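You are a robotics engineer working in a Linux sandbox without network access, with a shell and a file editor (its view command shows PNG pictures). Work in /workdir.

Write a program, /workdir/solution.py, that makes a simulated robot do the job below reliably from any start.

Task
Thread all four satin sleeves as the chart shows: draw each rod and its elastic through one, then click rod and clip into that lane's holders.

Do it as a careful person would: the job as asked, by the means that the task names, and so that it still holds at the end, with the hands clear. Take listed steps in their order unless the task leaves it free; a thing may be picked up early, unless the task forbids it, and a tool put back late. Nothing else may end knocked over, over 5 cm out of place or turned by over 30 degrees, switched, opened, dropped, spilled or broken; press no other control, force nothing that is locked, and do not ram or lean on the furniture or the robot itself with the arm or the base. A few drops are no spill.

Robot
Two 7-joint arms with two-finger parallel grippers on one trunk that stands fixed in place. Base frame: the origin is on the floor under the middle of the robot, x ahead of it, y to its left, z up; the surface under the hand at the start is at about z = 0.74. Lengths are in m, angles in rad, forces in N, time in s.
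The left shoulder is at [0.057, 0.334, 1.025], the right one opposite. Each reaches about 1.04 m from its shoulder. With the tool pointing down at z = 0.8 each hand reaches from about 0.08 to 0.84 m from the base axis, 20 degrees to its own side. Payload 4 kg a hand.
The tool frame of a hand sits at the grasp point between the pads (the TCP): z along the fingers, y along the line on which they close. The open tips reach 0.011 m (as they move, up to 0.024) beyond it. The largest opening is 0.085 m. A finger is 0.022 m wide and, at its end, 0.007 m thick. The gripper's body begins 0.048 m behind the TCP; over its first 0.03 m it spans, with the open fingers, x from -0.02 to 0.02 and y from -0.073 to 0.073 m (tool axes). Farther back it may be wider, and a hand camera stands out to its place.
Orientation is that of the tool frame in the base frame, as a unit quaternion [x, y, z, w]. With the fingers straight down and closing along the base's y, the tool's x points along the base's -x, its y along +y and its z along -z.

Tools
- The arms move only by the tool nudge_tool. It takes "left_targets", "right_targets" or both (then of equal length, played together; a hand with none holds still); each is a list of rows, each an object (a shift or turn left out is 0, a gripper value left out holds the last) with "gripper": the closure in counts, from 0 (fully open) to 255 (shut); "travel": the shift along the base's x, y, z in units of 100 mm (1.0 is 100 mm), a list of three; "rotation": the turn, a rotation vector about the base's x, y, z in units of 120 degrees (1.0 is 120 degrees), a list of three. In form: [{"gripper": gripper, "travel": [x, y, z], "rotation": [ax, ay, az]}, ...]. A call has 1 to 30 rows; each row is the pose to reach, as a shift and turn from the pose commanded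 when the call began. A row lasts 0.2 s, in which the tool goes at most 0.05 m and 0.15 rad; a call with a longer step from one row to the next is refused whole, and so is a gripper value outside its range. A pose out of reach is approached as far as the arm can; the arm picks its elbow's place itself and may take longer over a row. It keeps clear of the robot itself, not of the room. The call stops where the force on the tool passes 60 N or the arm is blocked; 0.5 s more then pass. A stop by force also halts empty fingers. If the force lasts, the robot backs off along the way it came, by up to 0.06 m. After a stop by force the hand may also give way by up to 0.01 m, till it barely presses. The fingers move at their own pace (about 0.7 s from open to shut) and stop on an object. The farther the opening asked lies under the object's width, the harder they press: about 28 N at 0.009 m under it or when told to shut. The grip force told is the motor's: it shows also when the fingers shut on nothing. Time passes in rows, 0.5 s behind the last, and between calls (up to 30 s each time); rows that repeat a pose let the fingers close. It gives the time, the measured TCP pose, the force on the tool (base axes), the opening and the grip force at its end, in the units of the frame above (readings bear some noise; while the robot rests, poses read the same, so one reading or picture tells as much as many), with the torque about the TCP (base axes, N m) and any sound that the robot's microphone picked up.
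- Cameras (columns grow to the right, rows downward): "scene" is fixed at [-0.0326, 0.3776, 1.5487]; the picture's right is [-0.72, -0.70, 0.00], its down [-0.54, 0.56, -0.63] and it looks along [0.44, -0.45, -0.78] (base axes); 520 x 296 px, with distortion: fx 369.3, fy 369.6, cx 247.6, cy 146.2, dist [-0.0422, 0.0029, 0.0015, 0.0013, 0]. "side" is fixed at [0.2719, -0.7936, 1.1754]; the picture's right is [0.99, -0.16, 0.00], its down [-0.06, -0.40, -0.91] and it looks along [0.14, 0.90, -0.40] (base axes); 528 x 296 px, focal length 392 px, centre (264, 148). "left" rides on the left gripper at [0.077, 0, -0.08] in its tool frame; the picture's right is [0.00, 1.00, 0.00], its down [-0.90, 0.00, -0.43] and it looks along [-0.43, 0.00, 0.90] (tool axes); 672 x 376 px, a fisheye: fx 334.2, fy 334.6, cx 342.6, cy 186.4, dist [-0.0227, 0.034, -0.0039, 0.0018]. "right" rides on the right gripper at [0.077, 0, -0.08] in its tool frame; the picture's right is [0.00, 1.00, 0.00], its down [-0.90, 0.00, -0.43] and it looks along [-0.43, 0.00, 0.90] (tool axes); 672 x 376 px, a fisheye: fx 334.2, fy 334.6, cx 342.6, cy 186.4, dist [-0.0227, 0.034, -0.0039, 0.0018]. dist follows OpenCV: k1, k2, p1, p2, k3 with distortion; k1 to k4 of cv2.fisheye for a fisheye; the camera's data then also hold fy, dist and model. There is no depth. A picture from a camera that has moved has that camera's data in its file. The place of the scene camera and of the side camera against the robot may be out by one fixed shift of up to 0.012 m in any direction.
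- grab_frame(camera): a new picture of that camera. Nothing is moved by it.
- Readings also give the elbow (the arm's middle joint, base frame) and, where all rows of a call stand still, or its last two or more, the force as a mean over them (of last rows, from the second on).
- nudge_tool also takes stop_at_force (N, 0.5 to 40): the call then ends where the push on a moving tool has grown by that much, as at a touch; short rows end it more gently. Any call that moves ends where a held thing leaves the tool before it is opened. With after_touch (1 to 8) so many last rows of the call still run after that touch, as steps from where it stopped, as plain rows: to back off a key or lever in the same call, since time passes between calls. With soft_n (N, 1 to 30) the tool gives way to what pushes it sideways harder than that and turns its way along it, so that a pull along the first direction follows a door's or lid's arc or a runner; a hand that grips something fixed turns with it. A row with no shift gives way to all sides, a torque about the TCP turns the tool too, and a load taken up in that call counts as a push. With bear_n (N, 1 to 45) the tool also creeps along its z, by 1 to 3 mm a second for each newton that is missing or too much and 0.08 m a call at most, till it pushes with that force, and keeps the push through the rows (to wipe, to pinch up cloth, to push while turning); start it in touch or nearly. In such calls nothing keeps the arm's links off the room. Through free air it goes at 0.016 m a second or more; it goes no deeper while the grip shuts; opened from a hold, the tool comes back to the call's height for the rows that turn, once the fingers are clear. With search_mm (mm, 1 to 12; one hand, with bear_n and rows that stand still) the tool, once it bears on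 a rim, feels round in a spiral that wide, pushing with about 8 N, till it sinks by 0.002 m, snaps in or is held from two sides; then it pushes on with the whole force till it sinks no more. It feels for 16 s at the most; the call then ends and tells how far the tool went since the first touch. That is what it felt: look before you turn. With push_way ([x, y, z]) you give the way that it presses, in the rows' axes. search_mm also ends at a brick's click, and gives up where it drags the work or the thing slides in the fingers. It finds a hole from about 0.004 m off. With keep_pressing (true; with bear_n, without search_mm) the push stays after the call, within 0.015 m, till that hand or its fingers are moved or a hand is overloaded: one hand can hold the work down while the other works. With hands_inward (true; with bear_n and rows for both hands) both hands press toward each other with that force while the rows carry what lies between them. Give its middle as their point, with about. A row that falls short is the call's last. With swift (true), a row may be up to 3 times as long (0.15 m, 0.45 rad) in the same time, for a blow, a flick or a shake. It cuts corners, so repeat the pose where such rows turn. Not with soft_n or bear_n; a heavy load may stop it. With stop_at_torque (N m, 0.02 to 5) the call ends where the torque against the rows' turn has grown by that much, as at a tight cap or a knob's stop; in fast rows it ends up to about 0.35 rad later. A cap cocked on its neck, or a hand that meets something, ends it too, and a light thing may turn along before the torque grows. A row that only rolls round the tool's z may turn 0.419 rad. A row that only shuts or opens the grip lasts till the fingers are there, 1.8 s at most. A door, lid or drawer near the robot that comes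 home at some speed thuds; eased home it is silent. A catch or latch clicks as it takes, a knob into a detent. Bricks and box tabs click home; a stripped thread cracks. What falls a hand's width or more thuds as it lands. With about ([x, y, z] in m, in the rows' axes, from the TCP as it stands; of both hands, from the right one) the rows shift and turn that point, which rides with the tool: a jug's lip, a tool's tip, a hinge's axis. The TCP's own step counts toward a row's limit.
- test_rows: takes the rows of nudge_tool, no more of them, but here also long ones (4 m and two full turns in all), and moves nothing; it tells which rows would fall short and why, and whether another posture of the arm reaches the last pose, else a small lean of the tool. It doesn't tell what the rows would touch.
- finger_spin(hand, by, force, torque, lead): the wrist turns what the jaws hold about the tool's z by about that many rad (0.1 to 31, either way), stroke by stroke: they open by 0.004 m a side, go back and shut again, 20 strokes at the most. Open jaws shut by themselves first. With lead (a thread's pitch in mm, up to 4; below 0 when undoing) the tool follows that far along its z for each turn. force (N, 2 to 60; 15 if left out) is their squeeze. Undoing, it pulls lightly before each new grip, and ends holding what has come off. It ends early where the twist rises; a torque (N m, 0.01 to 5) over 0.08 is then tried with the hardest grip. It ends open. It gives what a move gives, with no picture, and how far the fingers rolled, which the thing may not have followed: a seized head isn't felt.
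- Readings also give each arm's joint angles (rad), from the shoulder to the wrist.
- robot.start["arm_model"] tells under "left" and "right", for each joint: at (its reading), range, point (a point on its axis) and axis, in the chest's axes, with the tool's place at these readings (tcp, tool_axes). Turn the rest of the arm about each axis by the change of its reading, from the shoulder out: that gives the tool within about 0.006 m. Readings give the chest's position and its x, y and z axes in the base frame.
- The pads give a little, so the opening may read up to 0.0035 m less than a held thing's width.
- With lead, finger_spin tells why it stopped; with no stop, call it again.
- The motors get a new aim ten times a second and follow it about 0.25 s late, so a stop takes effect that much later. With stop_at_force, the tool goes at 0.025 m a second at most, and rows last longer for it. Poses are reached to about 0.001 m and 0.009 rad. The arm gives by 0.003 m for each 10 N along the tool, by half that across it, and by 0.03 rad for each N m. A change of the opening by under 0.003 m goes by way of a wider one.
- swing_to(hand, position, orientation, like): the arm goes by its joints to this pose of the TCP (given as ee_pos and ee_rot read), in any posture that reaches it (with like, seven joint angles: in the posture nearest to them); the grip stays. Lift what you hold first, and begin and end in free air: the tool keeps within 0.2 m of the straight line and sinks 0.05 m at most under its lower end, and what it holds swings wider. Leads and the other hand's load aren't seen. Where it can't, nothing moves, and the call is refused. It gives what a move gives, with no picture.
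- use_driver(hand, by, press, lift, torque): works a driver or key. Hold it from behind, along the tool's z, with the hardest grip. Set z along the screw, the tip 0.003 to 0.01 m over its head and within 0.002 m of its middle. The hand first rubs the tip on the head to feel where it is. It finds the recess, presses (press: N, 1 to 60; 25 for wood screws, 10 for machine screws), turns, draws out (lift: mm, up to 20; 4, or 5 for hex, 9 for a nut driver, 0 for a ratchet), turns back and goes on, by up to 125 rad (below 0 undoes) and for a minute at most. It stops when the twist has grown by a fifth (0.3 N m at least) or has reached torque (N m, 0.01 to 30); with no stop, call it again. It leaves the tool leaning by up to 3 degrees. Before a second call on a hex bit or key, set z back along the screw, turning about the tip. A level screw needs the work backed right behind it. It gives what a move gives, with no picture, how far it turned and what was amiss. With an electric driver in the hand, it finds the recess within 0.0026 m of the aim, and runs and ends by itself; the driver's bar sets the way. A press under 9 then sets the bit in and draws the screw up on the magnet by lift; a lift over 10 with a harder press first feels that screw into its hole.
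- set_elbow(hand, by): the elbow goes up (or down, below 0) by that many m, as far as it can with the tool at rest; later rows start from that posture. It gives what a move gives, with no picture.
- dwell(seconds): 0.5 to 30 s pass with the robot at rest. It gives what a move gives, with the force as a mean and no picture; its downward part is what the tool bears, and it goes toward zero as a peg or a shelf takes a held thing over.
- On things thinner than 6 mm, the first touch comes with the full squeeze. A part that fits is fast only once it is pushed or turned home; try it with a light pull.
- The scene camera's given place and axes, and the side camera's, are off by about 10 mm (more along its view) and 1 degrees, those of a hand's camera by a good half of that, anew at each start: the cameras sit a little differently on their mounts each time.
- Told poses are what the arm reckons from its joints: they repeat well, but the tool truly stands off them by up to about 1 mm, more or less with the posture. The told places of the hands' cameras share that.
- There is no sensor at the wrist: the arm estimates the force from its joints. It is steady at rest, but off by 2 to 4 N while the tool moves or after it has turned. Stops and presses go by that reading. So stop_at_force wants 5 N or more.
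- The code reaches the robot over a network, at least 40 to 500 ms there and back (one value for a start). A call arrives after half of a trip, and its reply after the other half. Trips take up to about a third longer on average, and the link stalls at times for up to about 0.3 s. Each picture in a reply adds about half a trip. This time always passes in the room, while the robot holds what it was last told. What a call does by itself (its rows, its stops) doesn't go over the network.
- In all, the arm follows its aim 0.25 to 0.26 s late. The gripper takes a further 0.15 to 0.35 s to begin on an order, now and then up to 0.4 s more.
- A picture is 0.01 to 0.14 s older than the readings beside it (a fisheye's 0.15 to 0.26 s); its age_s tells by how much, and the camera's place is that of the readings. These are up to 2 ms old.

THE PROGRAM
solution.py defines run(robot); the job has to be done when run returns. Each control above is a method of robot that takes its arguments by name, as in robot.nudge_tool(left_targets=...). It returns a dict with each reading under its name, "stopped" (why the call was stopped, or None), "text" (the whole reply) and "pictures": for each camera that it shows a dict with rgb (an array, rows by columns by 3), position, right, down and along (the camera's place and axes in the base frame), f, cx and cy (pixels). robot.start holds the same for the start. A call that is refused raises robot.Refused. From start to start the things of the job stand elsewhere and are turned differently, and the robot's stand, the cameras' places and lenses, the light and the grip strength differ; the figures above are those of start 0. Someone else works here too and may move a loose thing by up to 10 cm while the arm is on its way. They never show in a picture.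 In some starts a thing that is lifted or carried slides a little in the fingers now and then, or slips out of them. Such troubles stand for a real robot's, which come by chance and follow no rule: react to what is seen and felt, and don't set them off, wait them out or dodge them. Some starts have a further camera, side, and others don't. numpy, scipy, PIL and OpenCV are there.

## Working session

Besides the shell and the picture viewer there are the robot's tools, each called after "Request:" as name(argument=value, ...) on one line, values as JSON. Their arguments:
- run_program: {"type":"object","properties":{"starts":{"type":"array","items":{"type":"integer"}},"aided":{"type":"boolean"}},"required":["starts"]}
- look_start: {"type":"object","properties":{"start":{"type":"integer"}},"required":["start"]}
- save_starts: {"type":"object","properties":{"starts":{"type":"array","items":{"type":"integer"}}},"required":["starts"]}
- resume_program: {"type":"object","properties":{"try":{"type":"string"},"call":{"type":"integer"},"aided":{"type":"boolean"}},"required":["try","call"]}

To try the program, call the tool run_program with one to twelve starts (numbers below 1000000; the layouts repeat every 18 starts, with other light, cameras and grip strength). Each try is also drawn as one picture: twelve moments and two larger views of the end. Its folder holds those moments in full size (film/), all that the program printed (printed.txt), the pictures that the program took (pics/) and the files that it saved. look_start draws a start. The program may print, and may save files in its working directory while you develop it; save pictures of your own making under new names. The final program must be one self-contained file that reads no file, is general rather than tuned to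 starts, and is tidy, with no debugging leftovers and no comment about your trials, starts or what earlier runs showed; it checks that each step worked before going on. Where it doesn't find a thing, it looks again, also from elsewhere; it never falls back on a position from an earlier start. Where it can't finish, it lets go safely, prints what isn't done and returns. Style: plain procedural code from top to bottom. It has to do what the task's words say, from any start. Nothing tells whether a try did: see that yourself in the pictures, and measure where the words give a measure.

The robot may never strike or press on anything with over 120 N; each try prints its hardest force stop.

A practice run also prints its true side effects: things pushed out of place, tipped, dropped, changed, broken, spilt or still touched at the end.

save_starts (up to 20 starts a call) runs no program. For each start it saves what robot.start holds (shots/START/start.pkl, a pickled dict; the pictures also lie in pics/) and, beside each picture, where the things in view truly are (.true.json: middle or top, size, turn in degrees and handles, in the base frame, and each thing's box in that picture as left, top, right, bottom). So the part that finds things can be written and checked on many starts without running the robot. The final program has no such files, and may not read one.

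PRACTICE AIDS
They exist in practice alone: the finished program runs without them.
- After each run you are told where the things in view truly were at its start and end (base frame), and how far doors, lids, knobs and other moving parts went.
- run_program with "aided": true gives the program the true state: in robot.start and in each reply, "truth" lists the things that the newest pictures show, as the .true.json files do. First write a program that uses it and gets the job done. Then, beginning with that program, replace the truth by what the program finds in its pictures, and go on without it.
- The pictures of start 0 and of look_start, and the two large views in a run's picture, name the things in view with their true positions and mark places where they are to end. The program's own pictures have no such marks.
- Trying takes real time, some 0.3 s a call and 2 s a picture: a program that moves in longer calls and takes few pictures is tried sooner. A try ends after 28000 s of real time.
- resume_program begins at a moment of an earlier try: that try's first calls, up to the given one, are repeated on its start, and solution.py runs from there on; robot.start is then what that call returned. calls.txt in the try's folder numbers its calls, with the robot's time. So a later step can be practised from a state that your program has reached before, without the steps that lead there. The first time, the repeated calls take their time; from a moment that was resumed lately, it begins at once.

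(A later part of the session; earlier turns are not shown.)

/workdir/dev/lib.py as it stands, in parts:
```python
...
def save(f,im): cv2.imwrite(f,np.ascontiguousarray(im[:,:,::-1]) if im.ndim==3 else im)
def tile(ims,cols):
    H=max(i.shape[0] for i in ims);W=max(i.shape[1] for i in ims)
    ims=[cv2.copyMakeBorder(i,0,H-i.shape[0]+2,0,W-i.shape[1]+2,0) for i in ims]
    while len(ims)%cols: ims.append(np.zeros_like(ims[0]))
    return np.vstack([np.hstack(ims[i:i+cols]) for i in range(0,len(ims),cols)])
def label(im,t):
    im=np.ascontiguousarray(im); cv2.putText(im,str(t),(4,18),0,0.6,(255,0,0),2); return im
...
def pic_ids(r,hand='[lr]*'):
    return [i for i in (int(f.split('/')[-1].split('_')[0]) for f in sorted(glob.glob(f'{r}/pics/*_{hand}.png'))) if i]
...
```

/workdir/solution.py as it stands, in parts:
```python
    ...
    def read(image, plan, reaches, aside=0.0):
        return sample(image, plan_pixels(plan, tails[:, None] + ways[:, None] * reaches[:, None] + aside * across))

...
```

Request:
run_program(starts=[322,323,324,325,326,327,328,329,330,331])

```text
start 322: the program ran to its end; ended at 919 s after 492 calls; force stops 0; side effects: none; picture: runs/052_start322/film.png
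truly, at the start (base frame, m): elastic cord middle [0.288, 0.104, 0.755]; stop clip middle [0.271, 0.217, 0.764], turned -130.0 degrees; jig rod middle [0.293, -0.036, 0.766], turned -90.0 degrees; elastic cord middle [0.434, 0.131, 0.754]; stop clip middle [0.531, 0.21, 0.759], turned 163.0 degrees; jig rod middle [0.369, -0.035, 0.766], turned -90.0 degrees; elastic cord middle [0.534, 0.117, 0.754]; stop clip middle [0.609, 0.162, 0.762], turned 68.0 degrees; jig rod middle [0.445, -0.035, 0.766], turned -90.0 degrees; elastic cord middle [0.435, 0.125, 0.757]; stop clip middle [0.366, 0.224, 0.759], turned -124.0 degrees; jig rod middle [0.521, -0.034, 0.766], turned -90.0 degrees; threading chart middle [0.647, -0.18, 0.886], turned -90.0 degrees; threading jig middle [0.421, -0.17, 0.773], turned -90.0 degrees
truly, at the end (base frame, m): elastic cord middle [0.306, -0.173, 0.772]; stop clip middle [0.331, -0.08, 0.778], turned -90.0 degrees; jig rod middle [0.295, -0.346, 0.771], turned -90.0 degrees; elastic cord middle [0.383, -0.166, 0.772]; stop clip middle [0.407, -0.08, 0.778], turned -90.0 degrees; jig rod middle [0.371, -0.345, 0.771], turned -89.0 degrees; elastic cord middle [0.458, -0.166, 0.772]; stop clip middle [0.483, -0.079, 0.778], turned -90.0 degrees; jig rod middle [0.447, -0.345, 0.771], turned -89.0 degrees; elastic cord middle [0.532, -0.172, 0.771]; stop clip middle [0.559, -0.079, 0.778], turned -90.0 degrees; jig rod middle [0.523, -0.345, 0.771], turned -90.0 degrees; threading jig middle [0.421, -0.17, 0.773], turned -90.0 degrees; threading chart middle [0.647, -0.18, 0.886], turned -90.0 degrees

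start 323: the program ran to its end; ended at 882 s after 528 calls; force stops 0; side effects: none; picture: runs/052_start323/film.png
truly, at the start (base frame, m): elastic cord middle [0.267, 0.265, 0.752]; stop clip middle [0.268, 0.34, 0.761], turned 58.0 degrees; jig rod middle [0.246, 0.075, 0.766], turned -90.0 degrees; elastic cord middle [0.341, 0.194, 0.755]; stop clip middle [0.349, 0.288, 0.771], turned -86.0 degrees; jig rod middle [0.322, 0.076, 0.766], turned -90.0 degrees; elastic cord middle [0.474, 0.172, 0.754]; stop clip middle [0.576, 0.208, 0.759], turned -113.0 degrees; jig rod middle [0.398, 0.076, 0.766], turned -90.0 degrees; elastic cord middle [0.441, 0.227, 0.755]; stop clip middle [0.467, 0.333, 0.763], turned -141.0 degrees; jig rod middle [0.474, 0.076, 0.766], turned -90.0 degrees; threading chart middle [0.597, -0.08, 0.886], turned -90.0 degrees; threading jig middle [0.374, -0.059, 0.773], turned -90.0 degrees
truly, at the end (base frame, m): elastic cord middle [0.259, -0.055, 0.772]; stop clip middle [0.284, 0.031, 0.778], turned -91.0 degrees; jig rod middle [0.247, -0.235, 0.771], turned -90.0 degrees; elastic cord middle [0.333, -0.062, 0.772]; stop clip middle [0.36, 0.031, 0.778], turned -91.0 degrees; jig rod middle [0.323, -0.234, 0.771], turned -89.0 degrees; elastic cord middle [0.407, -0.064, 0.772]; stop clip middle [0.436, 0.032, 0.778], turned -90.0 degrees; jig rod middle [0.399, -0.234, 0.771], turned -89.0 degrees; elastic cord middle [0.484, -0.062, 0.771]; stop clip middle [0.512, 0.032, 0.778], turned -89.0 degrees; jig rod middle [0.475, -0.234, 0.771], turned -89.0 degrees; threading jig middle [0.374, -0.059, 0.773], turned -90.0 degrees; threading chart middle [0.597, -0.08, 0.886], turned -90.0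 degrees
red lane: the rod's nose isn't to be seen

start 324: the program ran to its end; ended at 797 s after 460 calls; force stops 0; side effects: none; picture: runs/052_start324/film.png
truly, at the start (base frame, m): elastic cord middle [0.305, 0.106, 0.755]; stop clip middle [0.298, 0.175, 0.771], turned -90.0 degrees; jig rod middle [0.292, -0.011, 0.766], turned -90.0 degrees; elastic cord middle [0.361, 0.16, 0.753]; stop clip middle [0.412, 0.257, 0.759], turned -169.0 degrees; jig rod middle [0.368, -0.011, 0.766], turned -90.0 degrees; elastic cord middle [0.361, 0.141, 0.757]; stop clip middle [0.295, 0.238, 0.765], turned -129.0 degrees; jig rod middle [0.444, -0.009, 0.767], turned -90.0 degrees; elastic cord middle [0.581, 0.102, 0.754]; stop clip middle [0.605, 0.121, 0.766], turned -1.0 degrees; jig rod middle [0.52, -0.011, 0.766], turned -90.0 degrees; threading chart middle [0.647, -0.13, 0.886], turned -90.0 degrees; threading jig middle [0.419, -0.146, 0.773], turned -90.0 degrees
truly, at the end (base frame, m): elastic cord middle [0.305, -0.147, 0.772]; stop clip middle [0.33, -0.055, 0.778], turned -90.0 degrees; jig rod middle [0.292, -0.321, 0.771], turned -90.0 degrees; elastic cord middle [0.38, -0.149, 0.772]; stop clip middle [0.406, -0.055, 0.778], turned -90.0 degrees; jig rod middle [0.368, -0.321, 0.771], turned -90.0 degrees; elastic cord middle [0.453, -0.148, 0.771]; stop clip middle [0.482, -0.055, 0.778], turned -90.0 degrees; jig rod middle [0.444, -0.321, 0.771], turned -90.0 degrees; elastic cord middle [0.525, -0.146, 0.773]; stop clip middle [0.558, -0.055, 0.778], turned -90.0 degrees; jig rod middle [0.52, -0.321, 0.771], turned -90.0 degrees; threading jig middle [0.419, -0.146, 0.773], turned -90.0 degrees; threading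 chart middle [0.647, -0.13, 0.886], turned -90.0 degrees

start 325: the program ran to its end; ended at 772 s after 474 calls; force stops 0; side effects: none; picture: runs/052_start325/film.png
truly, at the start (base frame, m): elastic cord middle [0.406, 0.179, 0.755]; stop clip middle [0.399, 0.248, 0.771], turned -90.0 degrees; jig rod middle [0.392, 0.063, 0.766], turned -90.0 degrees; elastic cord middle [0.474, 0.198, 0.755]; stop clip middle [0.467, 0.311, 0.765], turned -117.0 degrees; jig rod middle [0.468, 0.062, 0.766], turned -90.0 degrees; elastic cord middle [0.611, 0.172, 0.755]; stop clip middle [0.724, 0.178, 0.759], turned 166.0 degrees; jig rod middle [0.544, 0.062, 0.766], turned -90.0 degrees; elastic cord middle [0.596, 0.205, 0.755]; stop clip middle [0.613, 0.318, 0.763], turned -130.0 degrees; jig rod middle [0.62, 0.061, 0.766], turned -90.0 degrees; threading jig middle [0.518, -0.073, 0.773], turned -90.0 degrees; threading chart middle [0.747, -0.08, 0.886], turned -90.0 degrees
truly, at the end (base frame, m): elastic cord middle [0.403, -0.075, 0.772]; stop clip middle [0.43, 0.018, 0.778], turned -91.0 degrees; jig rod middle [0.39, -0.247, 0.771], turned -90.0 degrees; elastic cord middle [0.479, -0.075, 0.772]; stop clip middle [0.506, 0.017, 0.778], turned -91.0 degrees; jig rod middle [0.466, -0.248, 0.771], turned -90.0 degrees; elastic cord middle [0.556, -0.075, 0.773]; stop clip middle [0.582, 0.017, 0.778], turned -91.0 degrees; jig rod middle [0.542, -0.248, 0.771], turned -91.0 degrees; elastic cord middle [0.629, -0.077, 0.771]; stop clip middle [0.657, 0.017, 0.778], turned -90.0 degrees; jig rod middle [0.618, -0.249, 0.771], turned -90.0 degrees; threading jig middle [0.518, -0.073, 0.773], turned -90.0 degrees;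 threading chart middle [0.747, -0.08, 0.886], turned -90.0 degrees

start 326: the program ran to its end; ended at 891 s after 543 calls; force stops 0; side effects: none; picture: runs/052_start326/film.png
truly, at the start (base frame, m): elastic cord middle [0.26, 0.028, 0.755]; stop clip middle [0.3, 0.092, 0.771], turned 179.0 degrees; jig rod middle [0.244, -0.104, 0.766], turned -89.0 degrees; elastic cord middle [0.321, 0.073, 0.753]; stop clip middle [0.268, 0.169, 0.759], turned 4.0 degrees; jig rod middle [0.32, -0.103, 0.766], turned -89.0 degrees; elastic cord middle [0.453, 0.072, 0.753]; stop clip middle [0.541, 0.145, 0.759], turned 144.0 degrees; jig rod middle [0.396, -0.102, 0.766], turned -89.0 degrees; elastic cord middle [0.464, 0.049, 0.755]; stop clip middle [0.441, 0.164, 0.759], turned -119.0 degrees; jig rod middle [0.472, -0.101, 0.766], turned -89.0 degrees; threading chart middle [0.597, -0.23, 0.886], turned -90.0 degrees; threading jig middle [0.374, -0.238, 0.773], turned -89.0 degrees
truly, at the end (base frame, m): elastic cord middle [0.26, -0.241, 0.773]; stop clip middle [0.283, -0.148, 0.778], turned -90.0 degrees; jig rod middle [0.249, -0.414, 0.771], turned -89.0 degrees; elastic cord middle [0.327, -0.238, 0.775]; stop clip middle [0.359, -0.147, 0.778], turned -90.0 degrees; jig rod middle [0.325, -0.413, 0.771], turned -89.0 degrees; elastic cord middle [0.412, -0.235, 0.772]; stop clip middle [0.435, -0.146, 0.778], turned -89.0 degrees; jig rod middle [0.401, -0.412, 0.771], turned -89.0 degrees; elastic cord middle [0.487, -0.239, 0.772]; stop clip middle [0.511, -0.145, 0.778], turned -89.0 degrees; jig rod middle [0.477, -0.411, 0.771], turned -89.0 degrees; threading jig middle [0.374, -0.238, 0.773], turned -89.0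 degrees; threading chart middle [0.597, -0.23, 0.886], turned -90.0 degrees
red lane: the rod doesn't go into the tube

start 327: the program ran to its end; ended at 641 s after 401 calls; force stops 0; side effects: none; picture: runs/052_start327/film.png
truly, at the start (base frame, m): elastic cord middle [0.321, 0.145, 0.755]; stop clip middle [0.342, 0.259, 0.765], turned -83.0 degrees; jig rod middle [0.302, 0.005, 0.766], turned -90.0 degrees; elastic cord middle [0.391, 0.122, 0.755]; stop clip middle [0.384, 0.191, 0.771], turned -90.0 degrees; jig rod middle [0.378, 0.005, 0.766], turned -90.0 degrees; elastic cord middle [0.42, 0.178, 0.758]; stop clip middle [0.411, 0.253, 0.765], turned -179.0 degrees; jig rod middle [0.454, 0.005, 0.766], turned -90.0 degrees; elastic cord middle [0.523, 0.136, 0.755]; stop clip middle [0.498, 0.215, 0.772], turned -135.0 degrees; jig rod middle [0.53, 0.005, 0.766], turned -90.0 degrees; threading chart middle [0.647, -0.13, 0.886], turned -90.0 degrees; threading jig middle [0.43, -0.13, 0.773], turned -90.0 degrees
truly, at the end (base frame, m): elastic cord middle [0.31, -0.134, 0.772]; stop clip middle [0.34, -0.039, 0.778], turned -90.0 degrees; jig rod middle [0.302, -0.305, 0.771], turned -90.0 degrees; elastic cord middle [0.391, -0.133, 0.772]; stop clip middle [0.416, -0.039, 0.778], turned -90.0 degrees; jig rod middle [0.378, -0.305, 0.771], turned -90.0 degrees; elastic cord middle [0.467, -0.127, 0.772]; stop clip middle [0.492, -0.039, 0.778], turned -90.0 degrees; jig rod middle [0.454, -0.305, 0.771], turned -90.0 degrees; elastic cord middle [0.541, -0.132, 0.772]; stop clip middle [0.568, -0.039, 0.778], turned -90.0 degrees; jig rod middle [0.53, -0.305, 0.771], turned -90.0 degrees; threading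 jig middle [0.43, -0.13, 0.773], turned -90.0 degrees; threading chart middle [0.647, -0.13, 0.886], turned -90.0 degrees

start 328: the program ran to its end; ended at 828 s after 484 calls; force stops 0; side effects: none; picture: runs/052_start328/film.png
truly, at the start (base frame, m): elastic cord middle [0.279, 0.116, 0.754]; stop clip middle [0.309, 0.146, 0.771], turned 100.0 degrees; jig rod middle [0.293, -0.056, 0.766], turned -90.0 degrees; elastic cord middle [0.404, 0.102, 0.755]; stop clip middle [0.441, 0.2, 0.759], turned -95.0 degrees; jig rod middle [0.369, -0.057, 0.766], turned -90.0 degrees; elastic cord middle [0.411, 0.131, 0.757]; stop clip middle [0.38, 0.196, 0.765], turned 94.0 degrees; jig rod middle [0.445, -0.057, 0.766], turned -90.0 degrees; elastic cord middle [0.553, 0.081, 0.755]; stop clip middle [0.563, 0.171, 0.771], turned -41.0 degrees; jig rod middle [0.521, -0.058, 0.766], turned -90.0 degrees; threading chart middle [0.651, -0.177, 0.886], turned -90.0 degrees; threading jig middle [0.419, -0.192, 0.773], turned -90.0 degrees
truly, at the end (base frame, m): elastic cord middle [0.302, -0.194, 0.771]; stop clip middle [0.33, -0.101, 0.778], turned -91.0 degrees; jig rod middle [0.29, -0.366, 0.771], turned -91.0 degrees; elastic cord middle [0.378, -0.194, 0.772]; stop clip middle [0.406, -0.101, 0.778], turned -91.0 degrees; jig rod middle [0.366, -0.367, 0.771], turned -90.0 degrees; elastic cord middle [0.452, -0.194, 0.771]; stop clip middle [0.482, -0.102, 0.778], turned -91.0 degrees; jig rod middle [0.442, -0.367, 0.771], turned -91.0 degrees; elastic cord middle [0.532, -0.192, 0.772]; stop clip middle [0.558, -0.103, 0.778], turned -90.0 degrees; jig rod middle [0.518, -0.368, 0.771], turned -91.0 degrees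; threading jig middle [0.419, -0.192, 0.773], turned -90.0 degrees; threading chart middle [0.651, -0.177, 0.886], turned -90.0 degrees
yellow lane: stopped in row 8 (left hand): the held thing left the tool; the commanded pose is now the measured one

start 329: the program ran to its end; ended at 1066 s after 676 calls; force stops 0; side effects: none; picture: runs/052_start329/film.png
truly, at the start (base frame, m): elastic cord middle [0.391, 0.083, 0.753]; stop clip middle [0.37, 0.176, 0.765], turned -151.0 degrees; jig rod middle [0.32, -0.037, 0.756], turned -142.0 degrees; elastic cord middle [0.378, 0.03, 0.755]; stop clip middle [0.376, 0.128, 0.771], turned -101.0 degrees; jig rod middle [0.367, -0.091, 0.767], turned -90.0 degrees; elastic cord middle [0.39, 0.075, 0.756]; stop clip middle [0.29, 0.144, 0.769], turned 29.0 degrees; jig rod middle [0.444, -0.091, 0.766], turned -90.0 degrees; elastic cord middle [0.553, 0.08, 0.753]; stop clip middle [0.605, 0.123, 0.766], turned 92.0 degrees; jig rod middle [0.52, -0.091, 0.766], turned -90.0 degrees; threading chart middle [0.647, -0.23, 0.886], turned -90.0 degrees; threading jig middle [0.419, -0.226, 0.773], turned -90.0 degrees
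truly, at the end (base frame, m): elastic cord middle [0.301, -0.224, 0.773]; stop clip middle [0.33, -0.135, 0.778], turned -91.0 degrees; jig rod middle [0.291, -0.4, 0.771], turned -90.0 degrees; elastic cord middle [0.379, -0.227, 0.773]; stop clip middle [0.406, -0.135, 0.778], turned -91.0 degrees; jig rod middle [0.367, -0.401, 0.771], turned -90.0 degrees; elastic cord middle [0.447, -0.226, 0.771]; stop clip middle [0.482, -0.135, 0.778], turned -90.0 degrees; jig rod middle [0.443, -0.401, 0.771], turned -90.0 degrees; elastic cord middle [0.531, -0.222, 0.772]; stop clip middle [0.558, -0.136, 0.778], turned -89.0 degrees; jig rod middle [0.519, -0.401, 0.771], turned -90.0 degrees; threading jig middle [0.419, -0.226, 0.773], turned -90.0 degrees; threading chart middle [0.647, -0.23, 0.886], turned -90.0 degrees

start 330: the program ran to its end; ended at 924 s after 448 calls; force stops 0; side effects: none; picture: runs/052_start330/film.png
truly, at the start (base frame, m): elastic cord middle [0.375, 0.153, 0.755]; stop clip middle [0.361, 0.201, 0.771], turned -9.0 degrees; jig rod middle [0.347, -0.001, 0.766], turned -90.0 degrees; elastic cord middle [0.436, 0.115, 0.755]; stop clip middle [0.429, 0.184, 0.771], turned -90.0 degrees; jig rod middle [0.423, -0.001, 0.766], turned -90.0 degrees; elastic cord middle [0.499, 0.15, 0.755]; stop clip middle [0.5, 0.232, 0.771], turned -78.0 degrees; jig rod middle [0.499, -0.001, 0.766], turned -90.0 degrees; elastic cord middle [0.598, 0.136, 0.755]; stop clip middle [0.666, 0.224, 0.765], turned -156.0 degrees; jig rod middle [0.575, -0.001, 0.766], turned -90.0 degrees; threading jig middle [0.474, -0.136, 0.773], turned -90.0 degrees; threading chart middle [0.697, -0.13, 0.886], turned -90.0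 degrees
truly, at the end (base frame, m): elastic cord middle [0.359, -0.139, 0.773]; stop clip middle [0.385, -0.045, 0.778], turned -91.0 degrees; jig rod middle [0.346, -0.311, 0.771], turned -90.0 degrees; elastic cord middle [0.435, -0.139, 0.772]; stop clip middle [0.461, -0.046, 0.778], turned -91.0 degrees; jig rod middle [0.422, -0.311, 0.771], turned -90.0 degrees; elastic cord middle [0.506, -0.14, 0.772]; stop clip middle [0.537, -0.046, 0.778], turned -90.0 degrees; jig rod middle [0.498, -0.311, 0.771], turned -90.0 degrees; elastic cord middle [0.585, -0.139, 0.772]; stop clip middle [0.613, -0.046, 0.778], turned -90.0 degrees; jig rod middle [0.574, -0.311, 0.771], turned -90.0 degrees; threading jig middle [0.474, -0.136, 0.773], turned -90.0 degrees; threading chart middle [0.697, -0.13, 0.886], turned -90.0 degrees

start 331: the program ran to its end; ended at 792 s after 455 calls; force stops 0; side effects: none; picture: runs/052_start331/film.png
truly, at the start (base frame, m): elastic cord middle [0.252, 0.124, 0.754]; stop clip middle [0.241, 0.245, 0.759], turned -101.0 degrees; jig rod middle [0.247, -0.024, 0.766], turned -91.0 degrees; elastic cord middle [0.359, 0.132, 0.753]; stop clip middle [0.404, 0.206, 0.77], turned 101.0 degrees; jig rod middle [0.323, -0.025, 0.766], turned -91.0 degrees; elastic cord middle [0.458, 0.076, 0.755]; stop clip middle [0.572, 0.099, 0.764], turned -150.0 degrees; jig rod middle [0.399, -0.026, 0.766], turned -91.0 degrees; elastic cord middle [0.521, 0.144, 0.752]; stop clip middle [0.51, 0.205, 0.77], turned 37.0 degrees; jig rod middle [0.475, -0.027, 0.766], turned -91.0 degrees; threading chart middle [0.597, -0.18, 0.886], turned -90.0 degrees; threading jig middle [0.373, -0.161, 0.773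], turned -91.0 degrees
truly, at the end (base frame, m): elastic cord middle [0.255, -0.163, 0.772]; stop clip middle [0.284, -0.069, 0.778], turned -91.0 degrees; jig rod middle [0.244, -0.334, 0.771], turned -90.0 degrees; elastic cord middle [0.331, -0.163, 0.772]; stop clip middle [0.36, -0.07, 0.778], turned -91.0 degrees; jig rod middle [0.32, -0.335, 0.771], turned -91.0 degrees; elastic cord middle [0.405, -0.165, 0.772]; stop clip middle [0.436, -0.071, 0.778], turned -91.0 degrees; jig rod middle [0.396, -0.336, 0.771], turned -90.0 degrees; elastic cord middle [0.479, -0.166, 0.771]; stop clip middle [0.512, -0.072, 0.778], turned -91.0 degrees; jig rod middle [0.472, -0.337, 0.771], turned -91.0 degrees; threading jig middle [0.373, -0.161, 0.773], turned -91.0 degrees; threading chart middle [0.597, -0.18, 0.886], turned -90.0 degrees
```

```bash
cd /workdir; cmp solution.py runs/052_start331/solution.py && echo same; grep -nE "open\(|pickle|truth|TRACE|start [0-9]|debug|TODO" solution.py; ls runs/052_start328/film; cat runs/052_start3*/printed.txt; python - <<'EOF'
exec(open('/workdir/dev/lib.py').read())
ims=[]
for s in range(322,332):
    r=f'runs/052_start{s}'; i=max(pic_ids(r,'left')); ims.append(label(cv2.resize(cv2.imread(f'{r}/pics/{i:03d}_left.png')[:,:,::-1],None,fx=0.75,fy=0.75,interpolation=cv2.INTER_AREA),s))
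save('v/m.png',tile(ims,4))
EOF
```

```text
same
00_0s.png
01_42s.png
02_68s.png
03_103s.png
04_150s.png
05_193s.png
06_269s.png
07_336s.png
08_464s.png
09_640s.png
10_711s.png
11_828s.png
red lane: the rod's nose isn't to be seen
red lane: the rod doesn't go into the tube
yellow lane: stopped in row 8 (left hand): the held thing left the tool; the commanded pose is now the measured one
```

View /workdir/v/m.png

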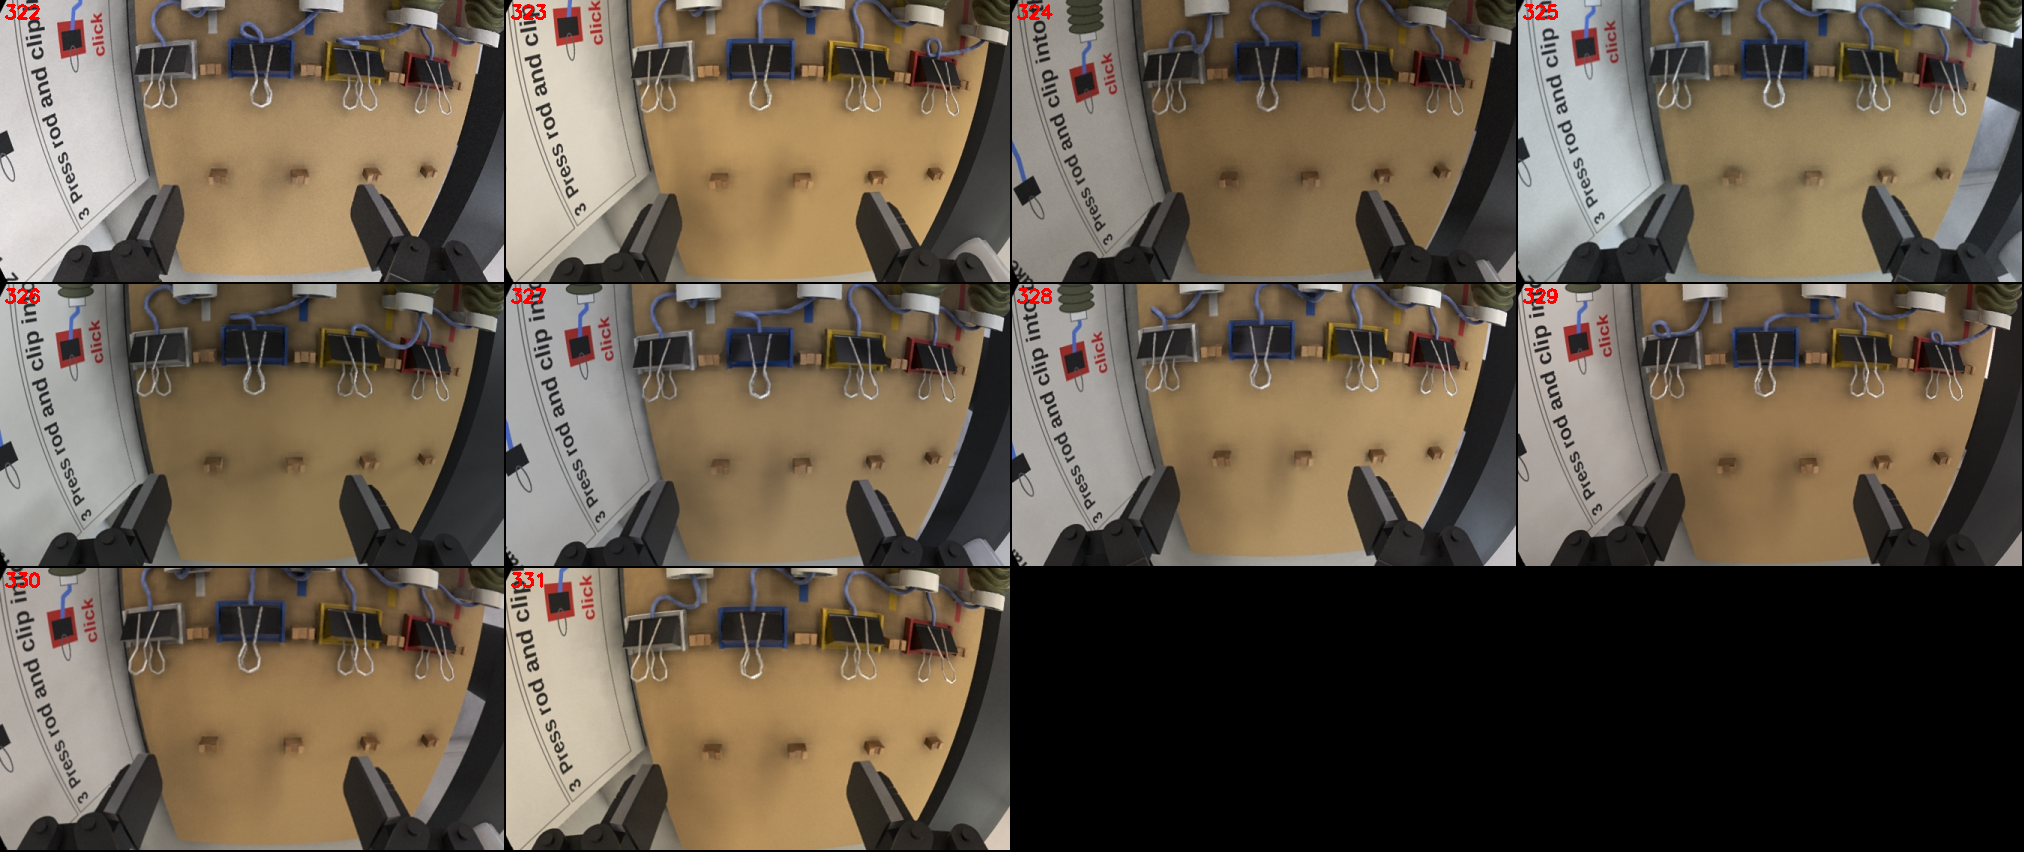

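View /workdir/runs/052_start328/film.png

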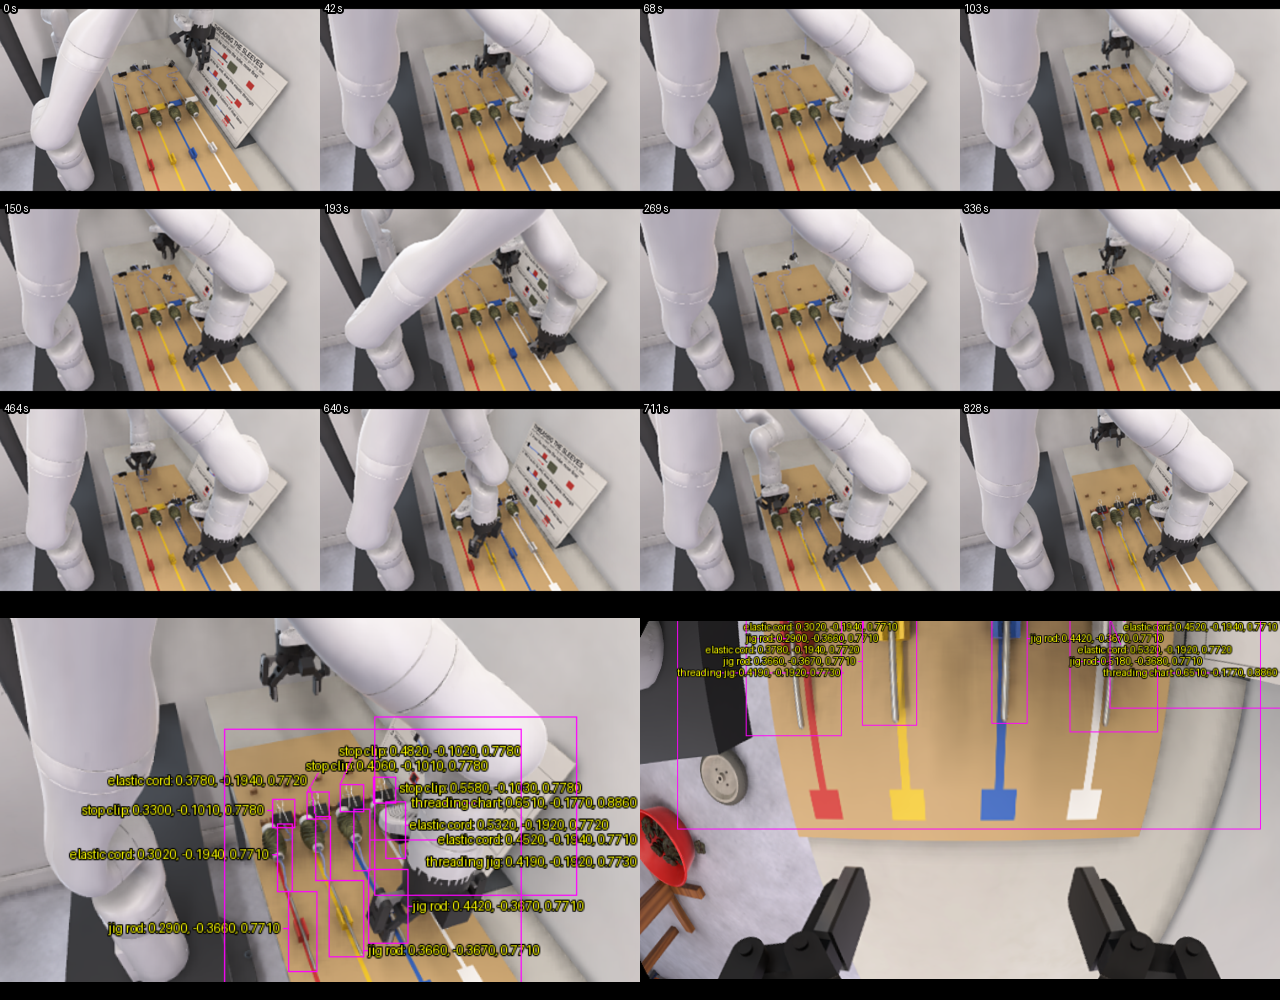

